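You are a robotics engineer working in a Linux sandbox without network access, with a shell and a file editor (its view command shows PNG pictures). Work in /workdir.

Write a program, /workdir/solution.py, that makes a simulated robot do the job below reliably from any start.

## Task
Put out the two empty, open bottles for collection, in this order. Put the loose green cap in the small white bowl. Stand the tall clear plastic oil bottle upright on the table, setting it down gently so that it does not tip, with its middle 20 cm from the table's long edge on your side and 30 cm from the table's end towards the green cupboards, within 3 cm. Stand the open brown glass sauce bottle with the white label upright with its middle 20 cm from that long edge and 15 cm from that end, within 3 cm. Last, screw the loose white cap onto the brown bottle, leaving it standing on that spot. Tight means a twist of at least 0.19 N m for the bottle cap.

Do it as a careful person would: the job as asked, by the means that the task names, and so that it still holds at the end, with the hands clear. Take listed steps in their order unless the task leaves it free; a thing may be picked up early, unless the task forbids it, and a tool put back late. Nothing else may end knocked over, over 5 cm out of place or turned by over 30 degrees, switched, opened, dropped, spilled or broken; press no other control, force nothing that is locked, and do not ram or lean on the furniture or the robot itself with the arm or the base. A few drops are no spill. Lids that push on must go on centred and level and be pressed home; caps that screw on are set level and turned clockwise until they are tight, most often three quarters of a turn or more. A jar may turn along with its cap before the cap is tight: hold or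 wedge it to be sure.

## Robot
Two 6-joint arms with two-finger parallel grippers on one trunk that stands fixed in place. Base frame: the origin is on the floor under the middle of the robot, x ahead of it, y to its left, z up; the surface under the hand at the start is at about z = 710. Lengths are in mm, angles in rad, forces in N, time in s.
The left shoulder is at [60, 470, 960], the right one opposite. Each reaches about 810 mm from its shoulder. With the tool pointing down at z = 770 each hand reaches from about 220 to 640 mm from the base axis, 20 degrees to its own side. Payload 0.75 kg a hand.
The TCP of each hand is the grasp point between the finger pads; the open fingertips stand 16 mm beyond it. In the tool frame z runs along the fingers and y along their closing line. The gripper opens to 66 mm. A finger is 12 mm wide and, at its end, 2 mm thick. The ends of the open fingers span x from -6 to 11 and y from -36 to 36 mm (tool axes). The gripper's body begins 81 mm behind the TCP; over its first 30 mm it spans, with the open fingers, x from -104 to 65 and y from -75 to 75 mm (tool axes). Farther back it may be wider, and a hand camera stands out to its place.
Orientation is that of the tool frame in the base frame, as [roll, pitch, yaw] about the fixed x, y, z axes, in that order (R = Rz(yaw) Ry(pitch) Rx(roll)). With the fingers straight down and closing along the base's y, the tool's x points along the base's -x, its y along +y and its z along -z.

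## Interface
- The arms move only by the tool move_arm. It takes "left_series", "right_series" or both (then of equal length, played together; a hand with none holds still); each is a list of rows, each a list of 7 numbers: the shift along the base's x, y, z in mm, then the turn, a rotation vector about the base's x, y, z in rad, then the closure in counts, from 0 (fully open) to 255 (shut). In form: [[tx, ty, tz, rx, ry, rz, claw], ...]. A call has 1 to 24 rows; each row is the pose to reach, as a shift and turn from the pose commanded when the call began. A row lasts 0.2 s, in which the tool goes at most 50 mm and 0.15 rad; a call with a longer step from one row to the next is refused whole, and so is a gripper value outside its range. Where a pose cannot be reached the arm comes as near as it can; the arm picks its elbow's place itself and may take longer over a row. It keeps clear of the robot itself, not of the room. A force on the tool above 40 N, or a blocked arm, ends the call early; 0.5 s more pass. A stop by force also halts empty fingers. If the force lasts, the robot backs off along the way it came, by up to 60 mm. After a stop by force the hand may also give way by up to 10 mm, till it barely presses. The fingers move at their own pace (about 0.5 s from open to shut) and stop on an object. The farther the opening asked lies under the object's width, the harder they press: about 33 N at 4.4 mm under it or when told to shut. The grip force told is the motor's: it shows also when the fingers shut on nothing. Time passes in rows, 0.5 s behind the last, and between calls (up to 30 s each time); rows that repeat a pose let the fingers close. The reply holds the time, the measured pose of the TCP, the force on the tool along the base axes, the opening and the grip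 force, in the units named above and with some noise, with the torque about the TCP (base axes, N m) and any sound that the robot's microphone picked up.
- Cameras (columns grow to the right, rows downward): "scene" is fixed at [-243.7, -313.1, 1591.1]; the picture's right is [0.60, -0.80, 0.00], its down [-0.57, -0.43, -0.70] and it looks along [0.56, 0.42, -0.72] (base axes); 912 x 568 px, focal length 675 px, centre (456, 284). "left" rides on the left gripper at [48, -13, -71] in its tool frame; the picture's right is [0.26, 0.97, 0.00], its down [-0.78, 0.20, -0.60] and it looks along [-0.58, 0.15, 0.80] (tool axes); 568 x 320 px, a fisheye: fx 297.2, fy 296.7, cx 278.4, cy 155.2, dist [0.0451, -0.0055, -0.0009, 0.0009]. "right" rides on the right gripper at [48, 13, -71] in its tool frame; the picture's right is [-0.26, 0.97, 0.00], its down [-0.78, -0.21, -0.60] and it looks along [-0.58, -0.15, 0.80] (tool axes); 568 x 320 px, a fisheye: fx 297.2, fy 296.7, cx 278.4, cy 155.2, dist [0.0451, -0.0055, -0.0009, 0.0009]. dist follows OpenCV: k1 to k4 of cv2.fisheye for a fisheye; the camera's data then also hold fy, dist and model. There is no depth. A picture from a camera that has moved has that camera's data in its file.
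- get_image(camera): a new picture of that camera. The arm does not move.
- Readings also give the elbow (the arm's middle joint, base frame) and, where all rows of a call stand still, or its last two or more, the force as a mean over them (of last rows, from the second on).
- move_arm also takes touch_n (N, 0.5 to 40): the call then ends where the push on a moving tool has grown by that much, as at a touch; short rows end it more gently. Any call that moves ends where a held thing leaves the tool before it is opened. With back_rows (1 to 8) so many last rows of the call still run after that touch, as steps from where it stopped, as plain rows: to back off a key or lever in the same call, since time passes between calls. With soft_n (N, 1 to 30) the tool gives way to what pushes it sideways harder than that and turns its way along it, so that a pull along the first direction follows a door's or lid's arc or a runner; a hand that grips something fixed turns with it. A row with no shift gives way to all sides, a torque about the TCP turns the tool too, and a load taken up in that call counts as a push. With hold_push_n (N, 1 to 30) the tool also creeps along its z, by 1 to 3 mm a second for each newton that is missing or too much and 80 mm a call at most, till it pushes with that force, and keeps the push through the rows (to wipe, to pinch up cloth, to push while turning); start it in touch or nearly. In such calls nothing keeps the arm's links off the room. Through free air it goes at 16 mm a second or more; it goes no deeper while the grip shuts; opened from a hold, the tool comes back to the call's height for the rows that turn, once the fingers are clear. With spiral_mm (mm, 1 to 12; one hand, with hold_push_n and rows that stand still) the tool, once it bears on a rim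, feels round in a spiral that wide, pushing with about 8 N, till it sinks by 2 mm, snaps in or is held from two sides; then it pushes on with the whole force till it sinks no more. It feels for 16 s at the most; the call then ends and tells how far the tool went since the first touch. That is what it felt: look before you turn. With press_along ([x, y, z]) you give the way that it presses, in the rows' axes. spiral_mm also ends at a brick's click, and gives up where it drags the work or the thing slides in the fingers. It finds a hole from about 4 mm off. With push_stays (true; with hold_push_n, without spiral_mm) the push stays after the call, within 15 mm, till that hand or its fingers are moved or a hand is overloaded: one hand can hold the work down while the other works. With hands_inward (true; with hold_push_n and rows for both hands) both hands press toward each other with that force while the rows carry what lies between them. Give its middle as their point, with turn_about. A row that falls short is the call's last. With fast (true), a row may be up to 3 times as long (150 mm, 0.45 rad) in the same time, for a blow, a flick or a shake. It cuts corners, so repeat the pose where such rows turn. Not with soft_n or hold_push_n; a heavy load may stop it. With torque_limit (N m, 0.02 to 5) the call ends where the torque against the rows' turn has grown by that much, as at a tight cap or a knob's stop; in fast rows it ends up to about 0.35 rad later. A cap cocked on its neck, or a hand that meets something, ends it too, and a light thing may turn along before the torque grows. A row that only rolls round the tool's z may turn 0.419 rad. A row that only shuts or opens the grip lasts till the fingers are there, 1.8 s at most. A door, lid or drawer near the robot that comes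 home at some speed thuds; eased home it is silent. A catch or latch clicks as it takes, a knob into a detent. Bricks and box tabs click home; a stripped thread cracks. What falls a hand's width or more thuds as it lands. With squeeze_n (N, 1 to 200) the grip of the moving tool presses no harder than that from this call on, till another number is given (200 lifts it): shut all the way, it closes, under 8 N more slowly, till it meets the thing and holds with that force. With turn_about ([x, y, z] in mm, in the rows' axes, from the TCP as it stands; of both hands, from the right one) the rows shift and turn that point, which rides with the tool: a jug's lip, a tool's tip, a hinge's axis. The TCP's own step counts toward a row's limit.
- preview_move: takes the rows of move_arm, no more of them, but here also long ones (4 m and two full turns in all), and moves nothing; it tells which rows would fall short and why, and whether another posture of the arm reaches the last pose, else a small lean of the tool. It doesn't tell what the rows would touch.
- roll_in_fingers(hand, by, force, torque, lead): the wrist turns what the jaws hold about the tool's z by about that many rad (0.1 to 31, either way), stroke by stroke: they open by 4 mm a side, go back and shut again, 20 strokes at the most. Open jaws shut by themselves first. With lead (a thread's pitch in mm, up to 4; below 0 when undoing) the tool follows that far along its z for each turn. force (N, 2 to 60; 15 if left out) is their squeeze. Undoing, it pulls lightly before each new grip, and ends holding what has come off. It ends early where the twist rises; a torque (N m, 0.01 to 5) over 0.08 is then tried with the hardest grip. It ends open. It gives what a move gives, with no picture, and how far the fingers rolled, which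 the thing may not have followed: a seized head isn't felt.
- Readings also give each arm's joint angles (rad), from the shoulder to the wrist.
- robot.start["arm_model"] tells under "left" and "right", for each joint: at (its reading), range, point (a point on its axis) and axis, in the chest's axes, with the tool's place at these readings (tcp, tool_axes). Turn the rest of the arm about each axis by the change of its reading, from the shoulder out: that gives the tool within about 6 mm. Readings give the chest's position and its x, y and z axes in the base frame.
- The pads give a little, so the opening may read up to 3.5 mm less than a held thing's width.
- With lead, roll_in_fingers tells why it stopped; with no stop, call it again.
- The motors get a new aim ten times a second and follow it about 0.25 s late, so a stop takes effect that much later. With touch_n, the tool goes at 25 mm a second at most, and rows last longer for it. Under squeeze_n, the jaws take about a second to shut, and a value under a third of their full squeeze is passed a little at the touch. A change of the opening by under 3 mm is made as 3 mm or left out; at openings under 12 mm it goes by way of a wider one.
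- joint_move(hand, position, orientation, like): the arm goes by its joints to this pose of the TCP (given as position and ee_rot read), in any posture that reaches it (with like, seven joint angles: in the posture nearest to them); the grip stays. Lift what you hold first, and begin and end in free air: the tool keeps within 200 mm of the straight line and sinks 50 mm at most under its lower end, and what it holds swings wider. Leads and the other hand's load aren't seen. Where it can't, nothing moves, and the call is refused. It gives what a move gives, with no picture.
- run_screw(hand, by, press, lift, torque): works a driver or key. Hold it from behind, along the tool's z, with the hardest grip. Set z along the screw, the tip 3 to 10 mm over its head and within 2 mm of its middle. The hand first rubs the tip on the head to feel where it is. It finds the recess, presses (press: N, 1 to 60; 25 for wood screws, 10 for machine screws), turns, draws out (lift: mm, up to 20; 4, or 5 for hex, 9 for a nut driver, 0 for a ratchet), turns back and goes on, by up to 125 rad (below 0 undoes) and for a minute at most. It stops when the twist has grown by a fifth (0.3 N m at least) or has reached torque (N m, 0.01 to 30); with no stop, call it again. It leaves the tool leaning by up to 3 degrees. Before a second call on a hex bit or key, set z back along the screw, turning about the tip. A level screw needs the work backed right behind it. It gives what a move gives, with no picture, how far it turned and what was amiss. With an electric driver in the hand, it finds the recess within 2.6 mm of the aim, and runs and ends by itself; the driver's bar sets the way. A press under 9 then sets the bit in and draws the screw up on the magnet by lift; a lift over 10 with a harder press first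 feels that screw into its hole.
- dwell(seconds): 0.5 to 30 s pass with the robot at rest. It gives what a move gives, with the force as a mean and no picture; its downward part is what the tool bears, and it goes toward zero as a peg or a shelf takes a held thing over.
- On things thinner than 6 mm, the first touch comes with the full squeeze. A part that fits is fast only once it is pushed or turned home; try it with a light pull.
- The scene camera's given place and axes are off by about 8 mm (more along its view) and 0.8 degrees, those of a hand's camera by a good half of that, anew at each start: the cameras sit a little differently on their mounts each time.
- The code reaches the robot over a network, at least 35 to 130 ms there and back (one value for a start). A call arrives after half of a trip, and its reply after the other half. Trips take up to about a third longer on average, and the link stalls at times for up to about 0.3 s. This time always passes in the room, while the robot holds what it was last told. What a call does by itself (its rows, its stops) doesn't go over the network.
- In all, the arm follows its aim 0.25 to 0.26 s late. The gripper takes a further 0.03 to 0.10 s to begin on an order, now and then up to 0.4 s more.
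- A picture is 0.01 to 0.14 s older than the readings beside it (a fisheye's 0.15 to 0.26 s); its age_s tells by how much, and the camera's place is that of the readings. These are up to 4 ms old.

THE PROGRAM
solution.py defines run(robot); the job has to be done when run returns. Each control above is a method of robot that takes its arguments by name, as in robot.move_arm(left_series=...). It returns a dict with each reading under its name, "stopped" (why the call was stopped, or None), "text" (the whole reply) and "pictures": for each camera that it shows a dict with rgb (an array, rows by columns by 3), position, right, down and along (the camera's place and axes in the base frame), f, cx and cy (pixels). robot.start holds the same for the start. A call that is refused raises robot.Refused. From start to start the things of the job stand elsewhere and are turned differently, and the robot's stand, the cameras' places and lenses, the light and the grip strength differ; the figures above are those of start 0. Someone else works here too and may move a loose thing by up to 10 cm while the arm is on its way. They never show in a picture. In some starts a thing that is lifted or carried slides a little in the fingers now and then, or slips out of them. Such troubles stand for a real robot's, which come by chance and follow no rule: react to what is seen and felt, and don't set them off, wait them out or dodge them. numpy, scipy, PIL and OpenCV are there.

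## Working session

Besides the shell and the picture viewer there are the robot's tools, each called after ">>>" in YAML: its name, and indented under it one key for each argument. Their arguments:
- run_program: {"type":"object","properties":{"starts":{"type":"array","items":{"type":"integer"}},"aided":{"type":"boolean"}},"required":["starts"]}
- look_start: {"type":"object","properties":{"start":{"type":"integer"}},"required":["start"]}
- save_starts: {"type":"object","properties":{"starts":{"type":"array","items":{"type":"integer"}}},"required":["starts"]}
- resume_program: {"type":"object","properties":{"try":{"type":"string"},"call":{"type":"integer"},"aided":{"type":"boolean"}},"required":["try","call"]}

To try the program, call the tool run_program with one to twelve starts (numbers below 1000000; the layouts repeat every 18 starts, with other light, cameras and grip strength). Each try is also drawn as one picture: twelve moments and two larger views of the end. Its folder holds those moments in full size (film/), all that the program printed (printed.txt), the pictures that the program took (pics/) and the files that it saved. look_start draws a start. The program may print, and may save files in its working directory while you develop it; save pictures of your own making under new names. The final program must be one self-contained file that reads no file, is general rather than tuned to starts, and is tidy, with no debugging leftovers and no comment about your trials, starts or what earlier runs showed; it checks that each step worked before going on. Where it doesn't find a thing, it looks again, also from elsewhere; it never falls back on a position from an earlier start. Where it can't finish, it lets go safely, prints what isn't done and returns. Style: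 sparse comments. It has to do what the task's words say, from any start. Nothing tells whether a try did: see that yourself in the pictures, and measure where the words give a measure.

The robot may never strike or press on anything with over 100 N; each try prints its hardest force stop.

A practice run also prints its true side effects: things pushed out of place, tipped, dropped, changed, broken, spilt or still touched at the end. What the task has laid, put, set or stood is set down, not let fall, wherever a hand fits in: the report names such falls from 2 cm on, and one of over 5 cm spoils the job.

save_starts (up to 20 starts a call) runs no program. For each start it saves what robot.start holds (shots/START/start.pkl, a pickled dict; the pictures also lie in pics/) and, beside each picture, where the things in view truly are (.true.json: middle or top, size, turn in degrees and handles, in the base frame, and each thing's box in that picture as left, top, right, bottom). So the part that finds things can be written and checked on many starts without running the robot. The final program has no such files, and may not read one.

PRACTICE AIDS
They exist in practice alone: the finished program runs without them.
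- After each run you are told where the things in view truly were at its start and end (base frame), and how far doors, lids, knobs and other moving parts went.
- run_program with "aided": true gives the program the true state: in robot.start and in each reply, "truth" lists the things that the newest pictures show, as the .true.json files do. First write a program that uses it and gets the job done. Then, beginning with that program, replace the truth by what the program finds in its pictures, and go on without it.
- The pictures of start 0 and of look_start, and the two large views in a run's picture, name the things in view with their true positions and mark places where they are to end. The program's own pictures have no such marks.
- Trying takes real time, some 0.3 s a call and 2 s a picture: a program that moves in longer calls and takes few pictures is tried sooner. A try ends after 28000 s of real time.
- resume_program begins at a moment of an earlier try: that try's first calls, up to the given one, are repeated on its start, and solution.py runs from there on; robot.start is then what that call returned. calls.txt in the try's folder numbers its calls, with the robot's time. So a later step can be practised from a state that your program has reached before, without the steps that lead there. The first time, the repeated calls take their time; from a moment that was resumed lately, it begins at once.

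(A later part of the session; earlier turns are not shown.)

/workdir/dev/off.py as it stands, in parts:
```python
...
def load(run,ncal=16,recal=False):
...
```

View /tmp/a.png

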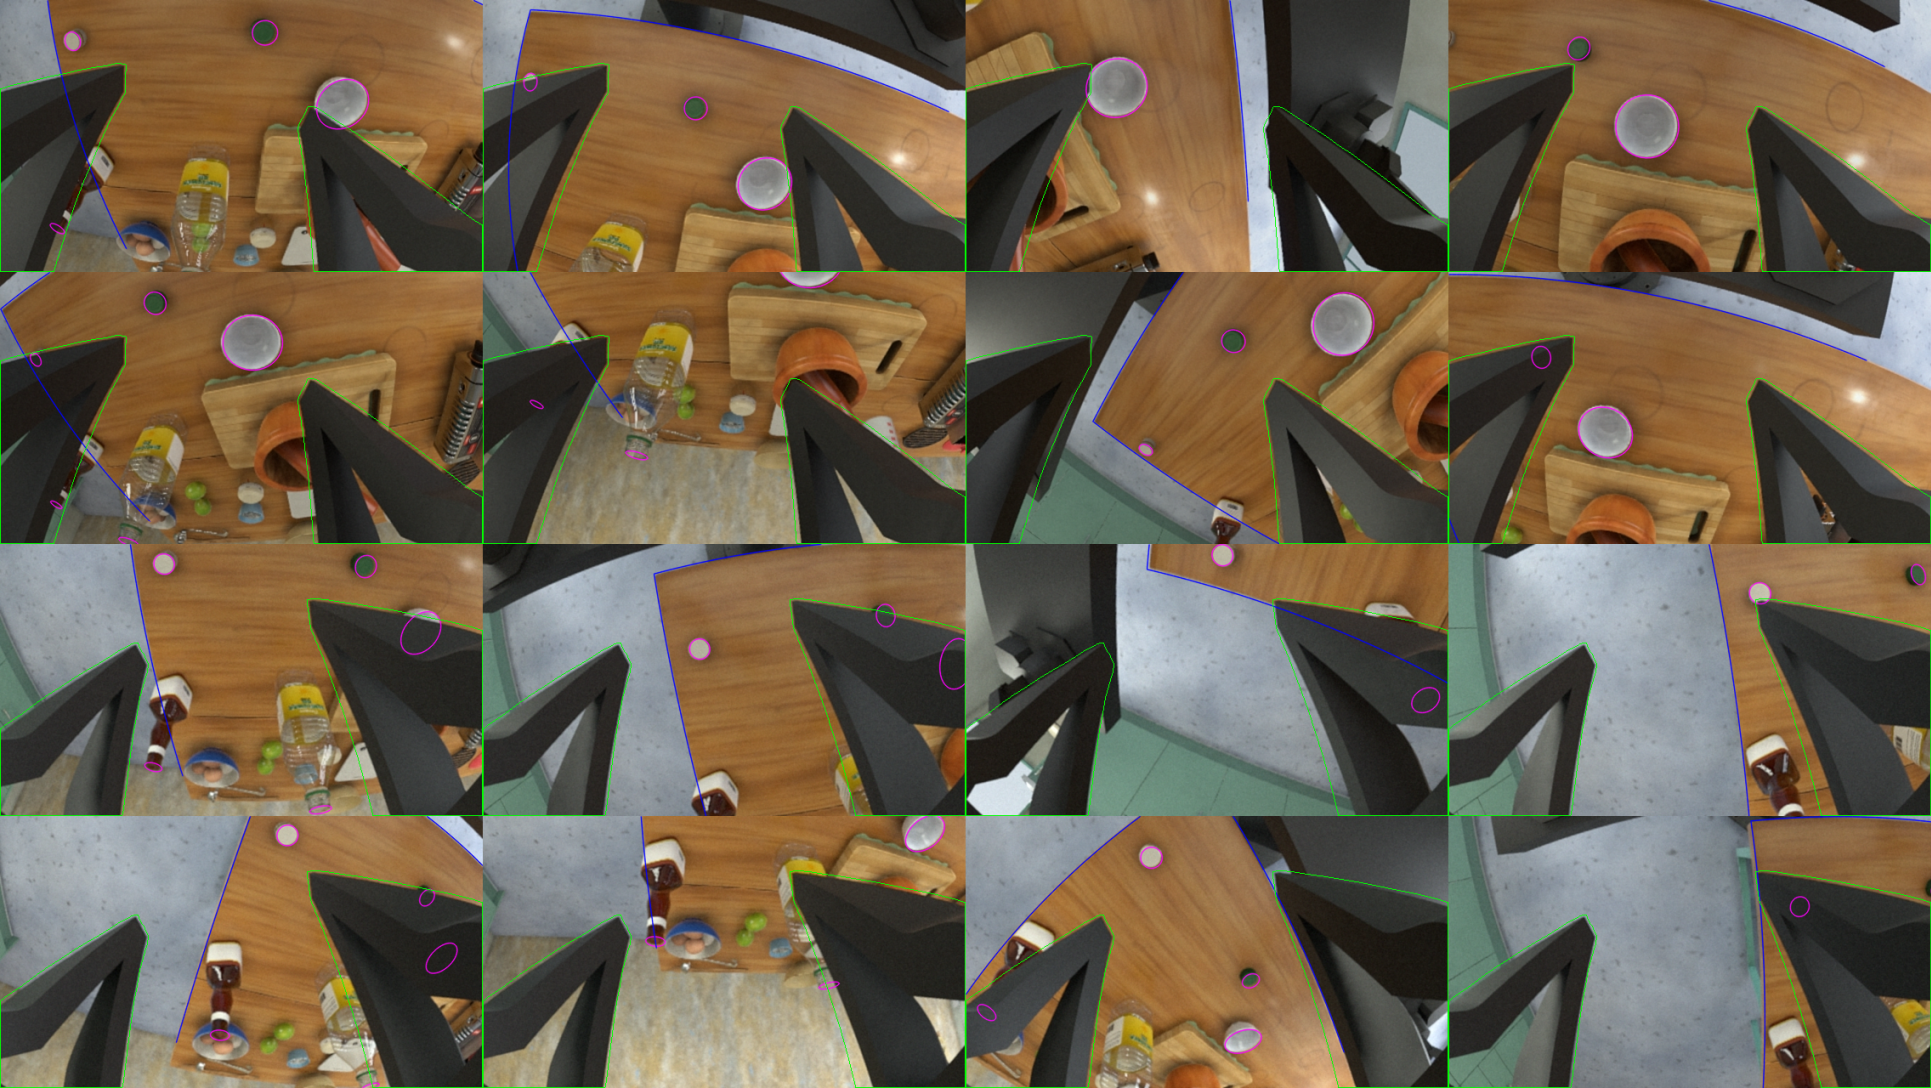

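```bash
cd /workdir; ls; ls dev; cat dev/p1_core.py
```

```text
dev
pics
runs
shots
solution.py
start0
tab.py
base.py
boxfit.py
cam.py
cov.py
devlog.py
e1.py
e2.py
e3.py
e4.py
fing.py
off.py
p1_core.py
sfm.py
tips.py
v1.py
v2.py
"""Put out two empty bottles: green cap into the bowl, both bottles to their spots, white cap screwed on.

The hand cameras first survey the table; the same pictures calibrate both arms. Every later step
looks again before it acts and checks its result. Lengths are in mm, angles in rad.
"""
import itertools

import cv2
import numpy as np
from scipy.spatial import cKDTree
from scipy.spatial.transform import Rotation

TABLE_Z = 710.0
UP = np.array([0.0, 0.0, 1.0])
FULL_OPENING = 66.0


class Trouble(Exception):
    """A step cannot be carried on."""


def turn(rotvec):
    return Rotation.from_rotvec(rotvec).as_matrix()


def rotvec(matrix):
    return Rotation.from_matrix(matrix).as_rotvec()


def unit(v):
    return v / (np.linalg.norm(v, axis=-1, keepdims=True) + 1e-12)


def tool_axes(heading=0.0, lean=0.0, roll=0.0):
    """Fingers down, then leant out towards the heading and rolled about their own axis."""
    return turn([0, 0, heading]) @ turn([0, -lean, 0]) @ np.diag([-1.0, 1.0, -1.0]) @ turn([0, 0, roll])


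def robust_fit(residuals, x, scales, priors=0):
    """Gauss-Newton with a shrinking Cauchy scale; the last residuals are priors and keep their weight."""
    x = np.array(x, float)
    for scale in scales:
        r = residuals(x)
        jac = np.array([(residuals(x + 1e-3 * e) - r) / 1e-3 for e in np.eye(len(x))]).T
        w = 1 / (1 + (r / scale) ** 2)
        w[len(r) - priors:] = 1
        x -= np.linalg.solve(jac.T @ (jac * w[:, None]) + 1e-6 * np.eye(len(x)), jac.T @ (w * r))
    return x


# ---------------------------------------------------------------- pictures

def sample(image, uv):
    uv = np.asarray(uv, np.float32)
    flat = uv.reshape(-1, uv.shape[-2], 2)
    out = cv2.remap(image, flat[..., 0], flat[..., 1], cv2.INTER_LINEAR, borderMode=cv2.BORDER_REPLICATE)
    return out.reshape(uv.shape[:-1] + image.shape[2:])


def edge_offsets(image, uv, normals, reach, falling=False):
    """Distance along each normal to the strongest edge, and that edge's strength."""
    steps = np.arange(-reach - 1, reach + 1.01, 0.25)
    profile = sample(image, uv[:, None] + normals[:, None] * steps[:, None])
    change = profile[:, :-8] - profile[:, 8:]
    change = change if falling else np.linalg.norm(change, axis=-1)
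    peak = change.max(1, keepdims=True)
    near = abs(np.arange(change.shape[1]) - change.argmax(1)[:, None]) <= 6
    weight = np.clip(change - 0.7 * peak, 0, None) * near
    return (weight * steps[4:-4]).sum(1) / (weight.sum(1) + 1e-9), peak[:, 0]


class View:
    """A hand camera's picture, placed with the arm's calibration."""

    def __init__(self, hand, picture):
        self.hand, self.q, self.opening = hand, hand.q, hand.opening
        self.rgb = np.asarray(picture["rgb"])
        self.smooth = cv2.GaussianBlur(self.rgb.astype(np.float32), (0, 0), 0.7)
        self.size = np.array(self.rgb.shape[1::-1])
        self.focal = np.array([picture["f"], picture.get("fy", picture["f"])])
        self.centre = np.array([picture["cx"], picture["cy"]])
        self.dist = np.array(picture["dist"])
        axes = turn(rotvec(np.array([picture["right"], picture["down"], picture["along"]]).T))
        if hand.mount is None:
            hand.mount = (hand.read_R.T @ (picture["position"] - hand.read_p), hand.read_R.T @ axes)
        self.read_R = axes @ hand.mount[1].T
        self.read_p = picture["position"] - self.read_R @ hand.mount[0]
        self.place()

    def place(self):
        self.tool_p, self.tool_R = self.hand.corrected(self.read_p, self.read_R, self.q)
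        p, R = self.hand.camera_mount()
        self.p, self.R = self.tool_p + self.tool_R @ p, self.tool_R @ R

    def distort(self, angle):
        return angle * np.polyval([*self.dist[::-1], 1], angle * angle)

    def pixels(self, v):
        radius = np.hypot(v[..., 0], v[..., 1]) + 1e-9
        angle = np.minimum(np.arctan2(radius, v[..., 2]), 1.5)
        return v[..., :2] * (self.distort(angle) / radius)[..., None] * self.focal + self.centre

    def project(self, points):
        return self.pixels((np.asarray(points) - self.p) @ self.R)

    def project_tool(self, points):
        p, R = self.hand.camera_mount()
        return self.pixels((np.asarray(points) - p) @ R)

    def bearings(self, uv):
        m = (np.asarray(uv, float) - self.centre) / self.focal
        radius = np.linalg.norm(m, axis=-1) + 1e-9
        angle = radius.copy()
        for _ in range(6):
            angle -= (self.distort(angle) - radius) / (1 + 3 * self.dist[0] * angle ** 2)
        return np.concatenate([m * (np.sin(angle) / radius)[..., None], np.cos(angle)[..., None]], -1)

    def rays(self, uv):
        return self.bearings(uv) @ self.R.T

    def on_plane(self, uv, z):
        ray = self.rays(uv)
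        return self.p + ray * ((z - self.p[2]) / ray[..., 2])[..., None]

    def inside(self, uv, margin=2):
        return np.all((uv > margin) & (uv < self.size - 1 - margin), -1)

    def finger_mask(self):
        """Where the fingers are in the picture."""
        mask = np.zeros(self.rgb.shape[:2], np.uint8)
        for side in (1, -1):
            corners = (FINGER_HULL + [0, self.opening / 2, 0]) * [1, side, 1]
            share = np.linspace(0, 1, 12)[:, None]
            outline = np.vstack([a + (b - a) * share for a, b in zip(corners, np.roll(corners, -1, 0))])
            cv2.fillPoly(mask, [self.project_tool(outline).round().astype(np.int32)], 1)
        return cv2.dilate(mask, np.ones((5, 5), np.uint8)) > 0


# A finger in the tool's axes, y counted from its pad: straight edges at the tip, and its whole outline.
FINGER_EDGES = np.array([[[13.6, 12.0, -9.0], [8.4, 2.0, 16.0]],
                         [[8.4, 0.0, 16.0], [-1.4, 0.0, 16.0]],
                         [[-1.4, 0.0, 16.0], [-4.4, 0.0, 0.0]]])
FINGER_HULL = np.array([[8.4, 0, 16], [-1.4, 0, 16], [-4.4, 0, 0], [-17, 0, -70], [0, 40, -70], [24, 45, -60],
                        [20, 24, -38], [8.4, 2, 16]], float)


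# ---------------------------------------------------------------- arms

class Hand:
    """One arm. Poses are true ones: the readings corrected by the calibrated joint errors."""

    def __init__(self, robot, side):
        self.robot, self.side = robot, side
        model = robot.start["arm_model"][side]
        self.used = [k for k, axis in enumerate(model["axis"]) if any(axis)]
        self.axes = unit(np.array(model["axis"])[self.used])
        chest = np.array(robot.start["chest position"])
        self.points = np.array(model["point"])[self.used] + chest
        self.zero = np.array(model["at"])[self.used]
        self.limits = np.array(model["range"])[self.used]
        self.home = (np.array(model["tcp"]) + chest, turn(rotvec(np.array(model["tool_axes"]).T)))
        self.shoulder = self.points[1]
        self.outward = np.sign(self.shoulder[1])
        self.joint_error, self.mount_error, self.mount = np.zeros(6), np.zeros(6), None
        self.claw = 0
        self.read(robot.start)

    def read(self, reply):
        side = self.side
        self.read_p = np.array(reply[f"{side}_position"])
        self.read_R = Rotation.from_euler("xyz", reply[f"{side}_ee_rot"]).as_matrix()
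        self.q = np.array(reply[f"{side}_joint angles"])[self.used]
        self.opening = reply[f"{side}_gripper_width"]
        self.force = np.array(reply.get(f"{side}_mean force", reply[f"{side}_wrist_force"]))
        self.torque = np.array(reply[f"{side}_ft_torque"])
        self.p, self.R = self.corrected(self.read_p, self.read_R, self.q)
        return reply

    def forward(self, q, jacobian=False):
        shift, R, axes, points = np.zeros(3), np.eye(3), [], []
        for axis, point, step in zip(self.axes, self.points, turn(self.axes * (q - self.zero)[:, None])):
            axes.append(R @ axis)
            points.append(R @ point + shift)
            shift, R = shift + R @ (point - step @ point), R @ step
        p = R @ self.home[0] + shift
        if jacobian:
            return np.vstack([np.cross(axes, p - np.array(points)).T, 200 * np.array(axes).T])
        return p, R @ self.home[1]

    def inverse(self, p, R, seed=None):
        """Joint readings that give this true pose, or None."""
        q = (self.q if seed is None else seed) + self.joint_error
        for _ in range(60):
            now_p, now_R = self.forward(q)
            miss = np.r_[p - now_p, 200 * rotvec(R @ now_R.T)]
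            if np.linalg.norm(miss) < 0.02:
                return q - self.joint_error
            jac = self.forward(q, jacobian=True)
            step = np.linalg.solve(jac.T @ jac + 20 * np.eye(6), jac.T @ miss)
            q = np.clip(q + step / max(1, abs(step).max() / 0.25), *self.limits.T)
        return None

    def corrected(self, p, R, q):
        (p0, R0), (p1, R1) = self.forward(q), self.forward(q + self.joint_error)
        return p + p1 - p0, R1 @ R0.T @ R

    def camera_mount(self):
        return self.mount[0] + self.mount_error[:3], turn(self.mount_error[3:]) @ self.mount[1]

    def play(self, rows, **options):
        rows = [[*map(float, row), self.claw] for row in rows]
        return self.read(self.robot.move_arm(**{f"{self.side}_series": rows}, **options))

    def shift(self, by, spin=(0, 0, 0), speed=160.0, rest=1, **options):
        """An eased straight move. Returns why it was stopped, or None."""
        whole = np.r_[by, spin]
        rows = max(np.linalg.norm(by) / (0.2 * speed), np.linalg.norm(spin) / (0.09 * min(1, speed / 100)))
        count = int(np.ceil(1.5 * rows)) or 1
        t = np.arange(1, count + 1) / count
        path = np.r_[t * t * (3 - 2 * t), np.ones(rest)]
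        done = 0.0
        for part in np.array_split(path, int(np.ceil(len(path) / 24))):
            stopped = self.play((part - done)[:, None] * whole, **options)["stopped"]
            if stopped:
                return stopped
            done = part[-1]
        return None

    def move(self, p, R=None, **options):
        R = self.R if R is None else R
        q = self.inverse(p, R)
        if q is None:
            raise Trouble(f"the {self.side} hand cannot reach {np.round(p)}")
        (p0, R0), (p1, R1) = self.forward(self.q), self.forward(q)
        drift_p, drift_R = self.forward(self.q + self.joint_error)
        by = p1 - p0 + drift_p - self.p
        return self.shift(by, rotvec(R1 @ R0.T @ drift_R @ self.R.T), **options)

    def settle(self, p, R, tolerance=1.5, tries=10):
        """Creep through the joints' friction until the hand is there."""
        for _ in range(tries):
            if np.linalg.norm(p - self.p) < tolerance and np.linalg.norm(rotvec(R @ self.R.T)) < 0.012 * tolerance:
                return True
            if self.move(p, R, speed=40, rest=0):
                break
        return False

    def grip(self, opening, **options):
        self.claw = int(round(255 * (1 - opening / FULL_OPENING)))
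        self.play(np.zeros((3, 6)), **options)

    def look(self):
        return View(self, self.robot.get_image(camera=self.side)["pictures"][self.side])


# ---------------------------------------------------------------- calibration

def finger_points(view):
    """Points along the fingertips' edges, with the outward normals of their pictures."""
    share = np.linspace(0.15, 0.85, 8)[:, None]
    points, normals = [], []
    for side, (a, b) in itertools.product((1, -1), FINGER_EDGES):
        along = (b - a) * [1, side, 1]
        line = (a + [0, view.opening / 2, 0]) * [1, side, 1] + along * share
        tangent = unit(view.project_tool(line + 0.01 * along) - view.project_tool(line))
        points.append(line)
        normals.append(tangent[:, ::-1] * [-side, side])
    return np.vstack(points), np.vstack(normals)


def find_fingers(views):
    """Place the camera on its hand by the fingertips, which stay put while the background changes."""
    view, hand = views[0], views[0].hand
    image = np.mean([v.smooth for v in views], 0)
    brightness = np.log(image.sum(-1) + 30)
    points, normals = finger_points(view)
    grid = np.array(list(itertools.product(np.arange(-14, 14.1), np.arange(-14, 14.1), np.arange(-24, 24.1, 1.5))))
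    grid = grid @ hand.mount[1].T
    uv = view.project_tool(points - grid[:, None])
    contrast = sample(brightness, uv + 3 * normals) - sample(brightness, uv - 3 * normals)
    hand.mount_error[:3] += grid[np.clip(contrast, -0.3, 0.5).mean(1).argmax()]
    for reach in (4, 2):
        points, normals = finger_points(view)
        uv = view.project_tool(points)
        seen = uv + normals * edge_offsets(image, uv, normals, reach)[0][:, None]
        hand.mount_error[:3] += robust_fit(lambda x: ((view.project_tool(points - x) - seen) * normals).sum(1),
                                           np.zeros(3), (2, 1, 0.5))
    return lambda: ((view.project_tool(points) - seen) * normals).sum(1)


def table_features(view):
    """SIFT features of the picture as seen from straight above the table."""
    origin, pitch = view.p[:2] - 480, 1.2
    x, y = np.meshgrid(np.arange(800) * pitch + origin[0], np.arange(800) * pitch + origin[1])
    uv = view.project(np.stack([x, y, np.full_like(x, TABLE_Z)], -1))
    usable = view.inside(uv) & (sample((~view.finger_mask()).astype(np.uint8), uv) > 0)
    grey = np.log(sample(view.smooth.sum(-1), uv) + 40) * usable
    mean = cv2.GaussianBlur(grey, (0, 0), 10) / (cv2.GaussianBlur(usable.astype(np.float32), (0, 0), 10) + 1e-4)
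    image = (128 + 127 * np.tanh(8 * (grey - mean) * usable)).astype(np.uint8)
    sift = cv2.SIFT_create(1500, contrastThreshold=0.02, edgeThreshold=20)
    keys = sift.detect(image, cv2.erode(usable.astype(np.uint8), np.ones((13, 13), np.uint8)))
    keys = list({key.pt: key for key in keys}.values())
    for key in keys:
        key.angle = 0
    keys, descriptors = sift.compute(image, keys)
    spots = np.array([key.pt for key in keys]).reshape(-1, 2) * pitch + origin
    return spots, descriptors, view.bearings(view.project(np.c_[spots, np.full(len(spots), TABLE_Z)]))


def match_views(views):
    features = [table_features(view) for view in views]
    matches = []
    for i, j in itertools.combinations(range(len(views)), 2):
        (a, a_looks, a_rays), (b, b_looks, b_rays) = features[i], features[j]
        if min(len(a), len(b)) < 20 or np.linalg.norm(views[i].p - views[j].p) < 20:
            continue
        near = (np.linalg.norm(a[:, None] - b, axis=-1) < 70).astype(np.uint8)
        pairs = np.array([(m[0].queryIdx, m[0].trainIdx) for m in cv2.BFMatcher().knnMatch(a_looks, b_looks, 2, near)
                          if len(m) == 2 and m[0].distance < 0.75 * m[1].distance])
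        if len(pairs) < 12:
            continue
        _, agree = cv2.findHomography(a[pairs[:, 0]], b[pairs[:, 1]], cv2.RANSAC, 3.0)
        pairs = pairs[agree.ravel() > 0]
        if len(pairs) >= 10:
            matches += [(i, j, a_rays[m], b_rays[n]) for m, n in pairs[::1 + len(pairs) // 40]]
    return [np.array(column) for column in zip(*matches)]


def calibrate(hands, views):
    """Fit joint errors and camera mounts so that all pictures agree. Returns the median misfit in pixels."""
    fingers = [find_fingers([v for v in views if v.hand is hand]) for hand in hands]
    for view in views:
        view.place()
    matches = match_views(views)
    if not matches:
        return np.inf
    first, second, first_rays, second_rays = matches
    spread = np.r_[np.radians([1.5, 0.5, 0.5, 3, 0.7, 3]), 5, 5, 6, np.radians([0.5, 0.5, 0.5])]

    def misfit(x):
        for hand, part in zip(hands, x.reshape(len(hands), -1) * spread):
            hand.joint_error, hand.mount_error = part[:6], part[6:]
        for view in views:
            view.place()
        places, axes = np.array([v.p for v in views]), np.array([v.R for v in views])
        a, b = np.einsum("nij,nj->ni", axes[first], first_rays), np.einsum("nij,nj->ni", axes[second], second_rays)
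        base = places[second] - places[first]
        across = unit(np.cross(base, a + b))
        spot_a = places[first] + a * ((TABLE_Z - places[first, 2]) / a[:, 2])[:, None]
        spot_b = places[second] + b * ((TABLE_Z - places[second, 2]) / b[:, 2])[:, None]
        middle = (spot_a + spot_b) / 2
        miss_a, miss_b = a - unit(middle - places[first]), b - unit(middle - places[second])
        # Things above the table still agree across the baseline, so the two parts are weighed apart.
        sideways = ((a - b) * across).sum(1)
        lengthways = (miss_a * np.cross(across, a)).sum(1) - (miss_b * np.cross(across, b)).sum(1)
        return np.concatenate([210 * sideways, 210 * lengthways, *[2 * finger() for finger in fingers], 2 * x])

    x = np.concatenate([np.r_[hand.joint_error, hand.mount_error] / spread for hand in hands])
    x = robust_fit(misfit, x, (8, 8, 4, 4, 2, 2, 1, 1, 0.7, 0.7, 0.7), priors=len(x))
    return np.median(abs(misfit(x)[:2 * len(first)]))
```

```bash
cd /workdir/dev; cat devlog.py; echo ------; cat off.py; echo ------; cat v2.py; echo -----; cat e3.py; echo -----; cat e4.py
```

```text
# ======== dev only
import pickle, time
np.set_printoptions(precision=1, suppress=True, linewidth=170)
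DEV = dict(views=[], truth=None, f=None, robot=None, t=0)
def note(*a):
    if DEV['f'] is None: DEV['f'] = open('notes.txt', 'w')
    print('%6.1f' % DEV['t'], *a, file=DEV['f'], flush=True)
_look, _read = Hand.look, Hand.read
def _dev_look(self):
    r = self.robot.get_image(camera=self.side)
    pic = r['pictures'][self.side]
    DEV['views'].append(dict(side=self.side, pic=pic, q=self.q, opening=self.opening, truth=r.get('truth'), t=DEV['t'],
                             je=self.joint_error.copy(), me=self.mount_error.copy(), n=self.robot._n))
    if r.get('truth'): DEV['truth'].update({t['name']: t for t in r['truth']})
    return View(self, pic)
def _dev_read(self, reply):
    DEV['t'] = reply['time']; DEV['reply'] = reply
    if DEV['truth'] is None: DEV['truth'] = {}
    if reply.get('truth'): DEV['truth'].update({t['name']: t for t in reply['truth']})
    if reply.get('stopped'): note('STOPPED', self.side, reply['stopped'])
    extra = [l for l in reply['text'].split('\n') if not l.startswith(('left_', 'right_', 'time', 'chest', 'left joints', 'right joints', 'stops so far', 'stopped in'))]
    if extra: note('TEXT', extra)
    return _read(self, reply)
Hand.look, Hand.read = _dev_look, _dev_read
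def dump(robot):
    pickle.dump(dict(views=DEV['views'], start=dict(robot.start)), open('log.pkl', 'wb'))
def true(name): return np.array(DEV['truth'][name]['centre'])
def resume(robot, run):
    d = pickle.load(open(f'/workdir/runs/{run}/log.pkl', 'rb'))
    now = robot.start
    robot.start = d['start']
    hands = Hand(robot, 'left'), Hand(robot, 'right')
    reply = robot.dwell(seconds=0.5)
    for h in hands:
        View(h, d['start']['pictures'][h.side])
        v = [v for v in d['views'] if v['side'] == h.side][-1]
        h.joint_error, h.mount_error = v['je'], v['me']
        h.read(reply); h.claw = 255 if reply[h.side + '_grasp_force'] > 3 else int(255 * (1 - h.opening / 66))
    return hands
def tr(*names):
    return ' '.join('%s %s y%.0f t%d' % (n[:6], np.array(DEV['truth'][n]['centre']).astype(int), DEV['truth'][n]['yaw'], DEV['truth'][n]['tilt']) for n in names)
def st(h, tag, p=None): note(tag, h.p, '' if p is None else h.p - p, 'F', h.force, 'T', (h.torque * 100).round(), 'w', h.opening, 'q6 %.3f' % h.q[5])
------
import pickle,glob,os,sys
exec(open('/workdir/dev/p1_core.py').read())
for _p in ('p2_see.py',):
    if os.path.exists('/workdir/dev/'+_p): exec(open('/workdir/dev/'+_p).read())
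np.set_printoptions(precision=1,suppress=True,linewidth=170)
class Fake: pass
def load(run,ncal=16,recal=False):
    d=pickle.load(open(f'/workdir/runs/{run}/log.pkl','rb')); rb=Fake(); rb.start=d['start']
    H={s:Hand(rb,s) for s in ('left','right')}
    for s in H: View(H[s],rb.start['pictures'][s])
    V=[]
    for v in d['views']:
        h=H[v['side']]; h.q=v['q']; h.opening=v['opening']; w=View(h,v['pic']); w.truth={t['name']:t for t in v['truth'] or []}; w.t=v['t']; w.n=v['n']; V.append(w)
    cache=f'/workdir/runs/{run}/cal.pkl'
    last={v['side']:v for v in d['views']}
    if not recal and all(np.any(v['je']) for v in last.values()) and len(last)==2:
        for s in H: H[s].joint_error,H[s].mount_error=last[s]['je'],last[s]['me']
    elif os.path.exists(cache) and not recal:
        for s,(a,b) in pickle.load(open(cache,'rb')).items(): H[s].joint_error,H[s].mount_error=a,b
    else:
        print('misfit',calibrate(list(H.values()),V[:ncal])); pickle.dump({s:(h.joint_error,h.mount_error) for s,h in H.items()},open(cache,'wb'))
    for v in V: v.place()
    T={t['name']:np.array(t.get('centre',t.get('top'))) for t in d['start'].get('truth') or []}
    return H,V,T
def circle(c,r,z,n=40):
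    a=np.linspace(0,2*np.pi,n); return np.c_[c[0]+r*np.cos(a),c[1]+r*np.sin(a),np.full(n,z)]
def draw(im,uv,col,k=1):
    cv2.polylines(im,[(((uv+.5)*k-.5)*16).astype(np.int32)],False,col,1,cv2.LINE_AA,4)
def tile(ims,cols,path='/tmp/a.png',k=1):
    ims=list(ims)+[np.zeros_like(ims[0])]*(-len(ims)%cols)
    W=np.vstack([np.hstack(ims[i:i+cols]) for i in range(0,len(ims),cols)])
    cv2.imwrite(path,cv2.resize(W,None,fx=k,fy=k,interpolation=cv2.INTER_AREA)[...,::-1])
------
from off import *
H,V,T=load(sys.argv[1]); idx=eval(sys.argv[2]); ims=[]
for i in idx:
    im=V[i].rgb.copy(); cv2.putText(im,f'{i} t{V[i].t:.0f}',(4,16),0,.55,(0,255,255),2); ims.append(im)
tile(ims,int(sys.argv[3]),k=float(sys.argv[4]))
-----
SURVEY = {'left': [(300, 80, -0.2, 0.0, 0), (330, 130, 0.0, -0.45, 0), (420, 200, 0.0, -0.35, -0.6), (380, 330, 0.0, -0.35, 0),
          (330, 270, -0.5, 0.0, 0), (350, 160, -0.3, 0.5, 0), (300, 200, 0.0, -0.2, 1.2), (260, 340, 0.0, -0.25, 0)],
          'right': [(300, -80, 0.2, 0.0, 0), (330, -110, 0.0, -0.45, 0), (410, -180, 0.0, -0.33, -0.6), (370, -230, 0.0, -0.4, 0),
          (330, -270, 0.4, 0.1, 0), (350, -160, 0.3, 0.5, 0), (300, -200, 0.0, -0.2, -1.2), (280, -130, -0.3, 0.1, 0)]}
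def park(h): h.move(np.array([h.p[0],h.p[1],1045.])) if h.p[2]<1000 else None; h.move(np.array([260, h.outward*400, 1080]), tool_axes())
def survey(hands):
    views = []
    park(hands[1])
    for hand in hands:
        for x, y, heading, lean, roll in SURVEY[hand.side]:
            hand.move(np.array([x, y, 1045.]), tool_axes(heading, lean, roll), rest=2)
            views.append(hand.look())
        park(hand)
    return views
def st(h,tag,p=None): note(tag,h.p,'' if p is None else h.p-p,'F',h.force,'T',(h.torque*100).round(),'w',h.opening)
def goto(h,p,R,tol=1.5,speed=160):
    h.move(p,R,speed=speed); n=h.robot._n; e=h.p-p; ok=h.settle(p,R,tol); note('settle',ok,h.robot._n-n,e,h.p-p)
def bottle(h,name,goal,hg):
    b=true(name); d=b[:2]-h.shoulder[:2]; hd=np.arctan2(d[1],d[0]); u=np.r_[unit(d),0]
    g=np.r_[b[:2],TABLE_Z+hg]
    for lean in np.arange(.75,1.4,.05):
        R=tool_axes(hd,lean)
        if np.linalg.norm(g-200*R[:,2]-h.shoulder)<580: break
    note(name,'lean',lean)
    h.move(np.r_[(g-160*u)[:2],1045],R); h.look()
    h.move(g-160*u,R); h.look()
    goto(h,g-70*u,R,3); h.look()
    b=true(name); g=np.r_[b[:2],TABLE_Z+hg]-3*R[:,0]+2*R[:,2]
    goto(h,g-25*u,R,2,80); h.look()
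    goto(h,g,R,1.5,50); h.look()
    h.grip(0); st(h,'grip',g); h.look(); note(DEV['truth'][name])
    z=h.p[2]
    goto(h,g+20*UP,R,3,50); h.look(); note(DEV['truth'][name])
    t=np.r_[goal+g[:2]-b[:2],g[2]]
    goto(h,t+20*UP,R,3,80); h.look(); note(DEV['truth'][name])
    for k in range(14):
        h.shift([0,0,-2.5],rest=0); st(h,'down',t)
    h.look(); note(DEV['truth'][name])
    h.shift([0,0,5]); st(h,'up',t)
    h.grip(45); st(h,'open',t); h.grip(66); h.look(); note(DEV['truth'][name])
    h.move(t-80*u+10*UP,R,speed=80); h.look(); note(DEV['truth'][name])
def run(robot):
    hands = L, R = Hand(robot, 'left'), Hand(robot, 'right')
    try:
        views = survey(hands)
        print('misfit', calibrate(hands, views))
        for h in hands: h.read(DEV['reply']); print(np.degrees(h.joint_error), h.mount_error[:3], np.degrees(h.mount_error[3:]))
        corner=true('bottle cap')[:2]-[140,60]
        c=true('lid'); Rr=tool_axes(0,-.25)
        g=np.r_[c[:2],TABLE_Z+21]-3*Rr[:,0]
        L.move(np.r_[g[:2],1045],Rr)
        for dz in (120,50): goto(L,g+dz*UP,Rr,3); L.look()
        goto(L,g,Rr,1.5,50); L.look(); L.grip(0); st(L,'grip',g); L.look()
        L.move(g+100*UP,Rr); L.look(); note(DEV['truth']['lid'])
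        b=true('small bowl'); t=np.r_[b[:2]+g[:2]-c[:2],g[2]]
        goto(L,t+100*UP,Rr,3); L.look(); goto(L,t+50*UP,Rr,2); L.look(); goto(L,t+20*UP,Rr,2,50)
        for k in range(9):
            L.shift([0,0,-2.5],rest=0); st(L,'down',t)
        L.look(); note(DEV['truth']['lid']); L.shift([0,0,5]); L.grip(44); st(L,'open',t); L.look()
        L.move(t+100*UP,Rr,speed=80); L.grip(66); L.look(); note(DEV['truth']['lid'])
        L.move(np.r_[L.p[:2],1045])
        bottle(L,'sunflower oil bottle',corner+[200,300],261); park(L)
        bottle(R,'fish sauce bottle',corner+[200,150],180)
        R.move(np.r_[R.p[:2],1000])
        c=true('bottle cap'); Rr=tool_axes(0.0,0)
        g=np.r_[c[:2],TABLE_Z+24]-1*Rr[:,0]
        R.move(np.r_[g[:2],1000],Rr)
        for dz in (120,50): goto(R,g+dz*UP,Rr,3); R.look()
        goto(R,g,Rr,1.,50); R.look(); R.grip(0); st(R,'grip',g); R.look(); note(DEV['truth']['bottle cap'])
        R.move(np.r_[g[:2],990],Rr); R.look(); note(DEV['truth']['bottle cap'])
        b=true('fish sauce bottle'); t=np.r_[b[:2]+g[:2]-c[:2],g[2]+200]
        for dz in (50,25,8): goto(R,t+dz*UP,Rr,1,80); R.look(); note(DEV['truth']['bottle cap'],DEV['truth']['fish sauce bottle'])
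        print('calls',robot._n)
    finally: dump(robot)
-----
N=('bottle cap','fish sauce bottle')
def run(robot):
    L,R=resume(robot,'008_start0')
    try:
        R.look(); note(tr(*N))
        t=R.p+np.r_[true(N[1])[:2]-true(N[0])[:2],0]
        R.move(t+10*UP,tool_axes(0,0,-3.0)); R.settle(t+10*UP,tool_axes(0,0,-3.0),1); R.look(); note(tr(*N))
        t=R.p+np.r_[true(N[1])[:2]-true(N[0])[:2],0]; t[2]=940
        R.settle(t,R.R,.8); R.look(); note(tr(*N))
        for k in range(14):
            R.shift(np.r_[(t-R.p)[:2]*.6,-2.],rest=0); st(R,'down',t)
        R.look(); note(tr(*N))
        for k in range(11):
            r=R.play([np.r_[0,0,0,R.R[:,2]*.125*i] for i in (1,2,3,4)],hold_push_n=15,torque_limit=.3); st(R,'turn',t); R.look(); note(tr(*N))
            if r['stopped']: break
    finally: dump(robot)
```

```bash
cd /workdir; ls runs; ls runs/008_start0 | head -20; ls runs/008_start0/pics | wc -l; cd dev; python -c "
from off import *
H,V,T=load('008_start0')
print(len(V))
for i,v in enumerate(V): print(i,v.hand.side[0],'t%.0f'%v.t,v.tool_p.round(),v.opening, end=' | ')
"
```

```text
002_start1
003_start0
004_start0
004_start4
006_start0
007_start0
008_start0
009_start0
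calls.txt
film
film.png
log.pkl
notes.txt
pics
printed.txt
solution.py
118
56
0 l t5 [ 302.   76. 1037.] 65.9 | 1 l t8 [ 326.  130. 1060.] 65.9 | 2 l t11 [ 420.  198. 1046.] 65.9 | 3 l t14 [ 384.  325. 1039.] 65.9 | 4 l t17 [ 327.  266. 1046.] 65.9 | 5 l t20 [ 345.  164. 1048.] 65.9 | 6 l t25 [ 295.  193. 1043.] 65.9 | 7 l t30 [ 262.  331. 1045.] 65.9 | 8 r t36 [ 300.  -83. 1042.] 65.9 | 9 r t39 [ 330. -107. 1041.] 65.9 | 10 r t42 [ 411. -179. 1043.] 65.9 | 11 r t45 [ 375. -230. 1035.] 65.9 | 12 r t48 [ 334. -273. 1050.] 65.9 | 13 r t51 [ 348. -163. 1048.] 65.9 | 14 r t56 [ 305. -200. 1045.] 65.9 | 15 r t62 [ 283. -129. 1044.] 65.9 | 16 l t82 [332. 119. 850.] 65.9 | 17 l t84 [333. 120. 780.] 65.9 | 18 l t88 [334. 120. 729.] 65.9 | 19 l t90 [334. 120. 729.] 35.5 | 20 l t92 [330. 122. 814.] 35.5 | 21 l t96 [431. 256. 831.] 35.5 | 22 l t100 [428. 255. 779.] 35.5 | 23 l t110 [447. 241. 767.] 35.5 | 24 l t112 [447. 241. 767.] 44.4 | 25 l t116 [421. 260. 807.] 65.9 | 26 l t124 [ 456.  141. 1041.] 65.9 | 27 l t126 [454. 144. 989.] 65.9 | 28 l t128 [526.  84. 971.] 65.9 | 29 l t130 [562.  52. 972.] 65.9 | 30 l t132 [582.  37. 971.] 65.9 | 31 l t133 [583.  37. 971.] 30.3 | 32 l t140 [582.  38. 994.] 30.3 | 33 l t150 [403.  49. 991.] 30.3 | 34 l t160 [406.  44. 971.] 30.3 | 35 l t164 [407.  45. 972.] 65.9 | 36 l t167 [340.  98. 968.] 65.9 | 37 r t176 [ 452. -279. 1044.] 65.9 | 38 r t179 [ 456. -276.  891.] 65.9 | 39 r t185 [ 537. -238.  890.] 65.9 | 40 r t189 [ 580. -216.  889.] 65.9 | 41 r t191 [ 603. -206.  889.] 65.9 | 42 r t193 [ 603. -205.  889.] 25.2 | 43 r t197 [ 601. -205.  908.] 25.2 | 44 r t205 [404. -99. 910.] 24.8 | 45 r t216 [408. -95. 890.] 24.1 | 46 r t220 [405. -98. 884.] 65.9 | 47 r t222 [ 330. -134.  889.] 65.9 | 48 r t231 [ 341. -190.  853.] 65.9 | 49 r t233 [ 342.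 -190.  785.] 65.9 | 50 r t235 [ 341. -190.  733.] 65.9 | 51 r t237 [ 340. -190.  733.] 31.1 | 52 r t240 [ 340. -190.  974.] 31.1 | 53 r t248 [405. -94. 984.] 30.7 | 54 r t253 [406. -93. 959.] 30.7 | 55 r t256 [406. -94. 941.] 30.7 | 
```

```bash
cd /workdir/dev; python v2.py 008_start0 "[16,17,18,19,20,21,22,23,25]" 3 1.0; cp /tmp/a.png /tmp/b1.png; python v2.py 008_start0 "[26,27,28,29,30,31,33,35,36]" 3 1.0; cp /tmp/a.png /tmp/b2.png;  python v2.py 008_start0 "[37,38,39,40,42,44,47,48,49,51,53,55]" 3 1.0; cp /tmp/a.png /tmp/b3.png
```

```text
(no output)
```

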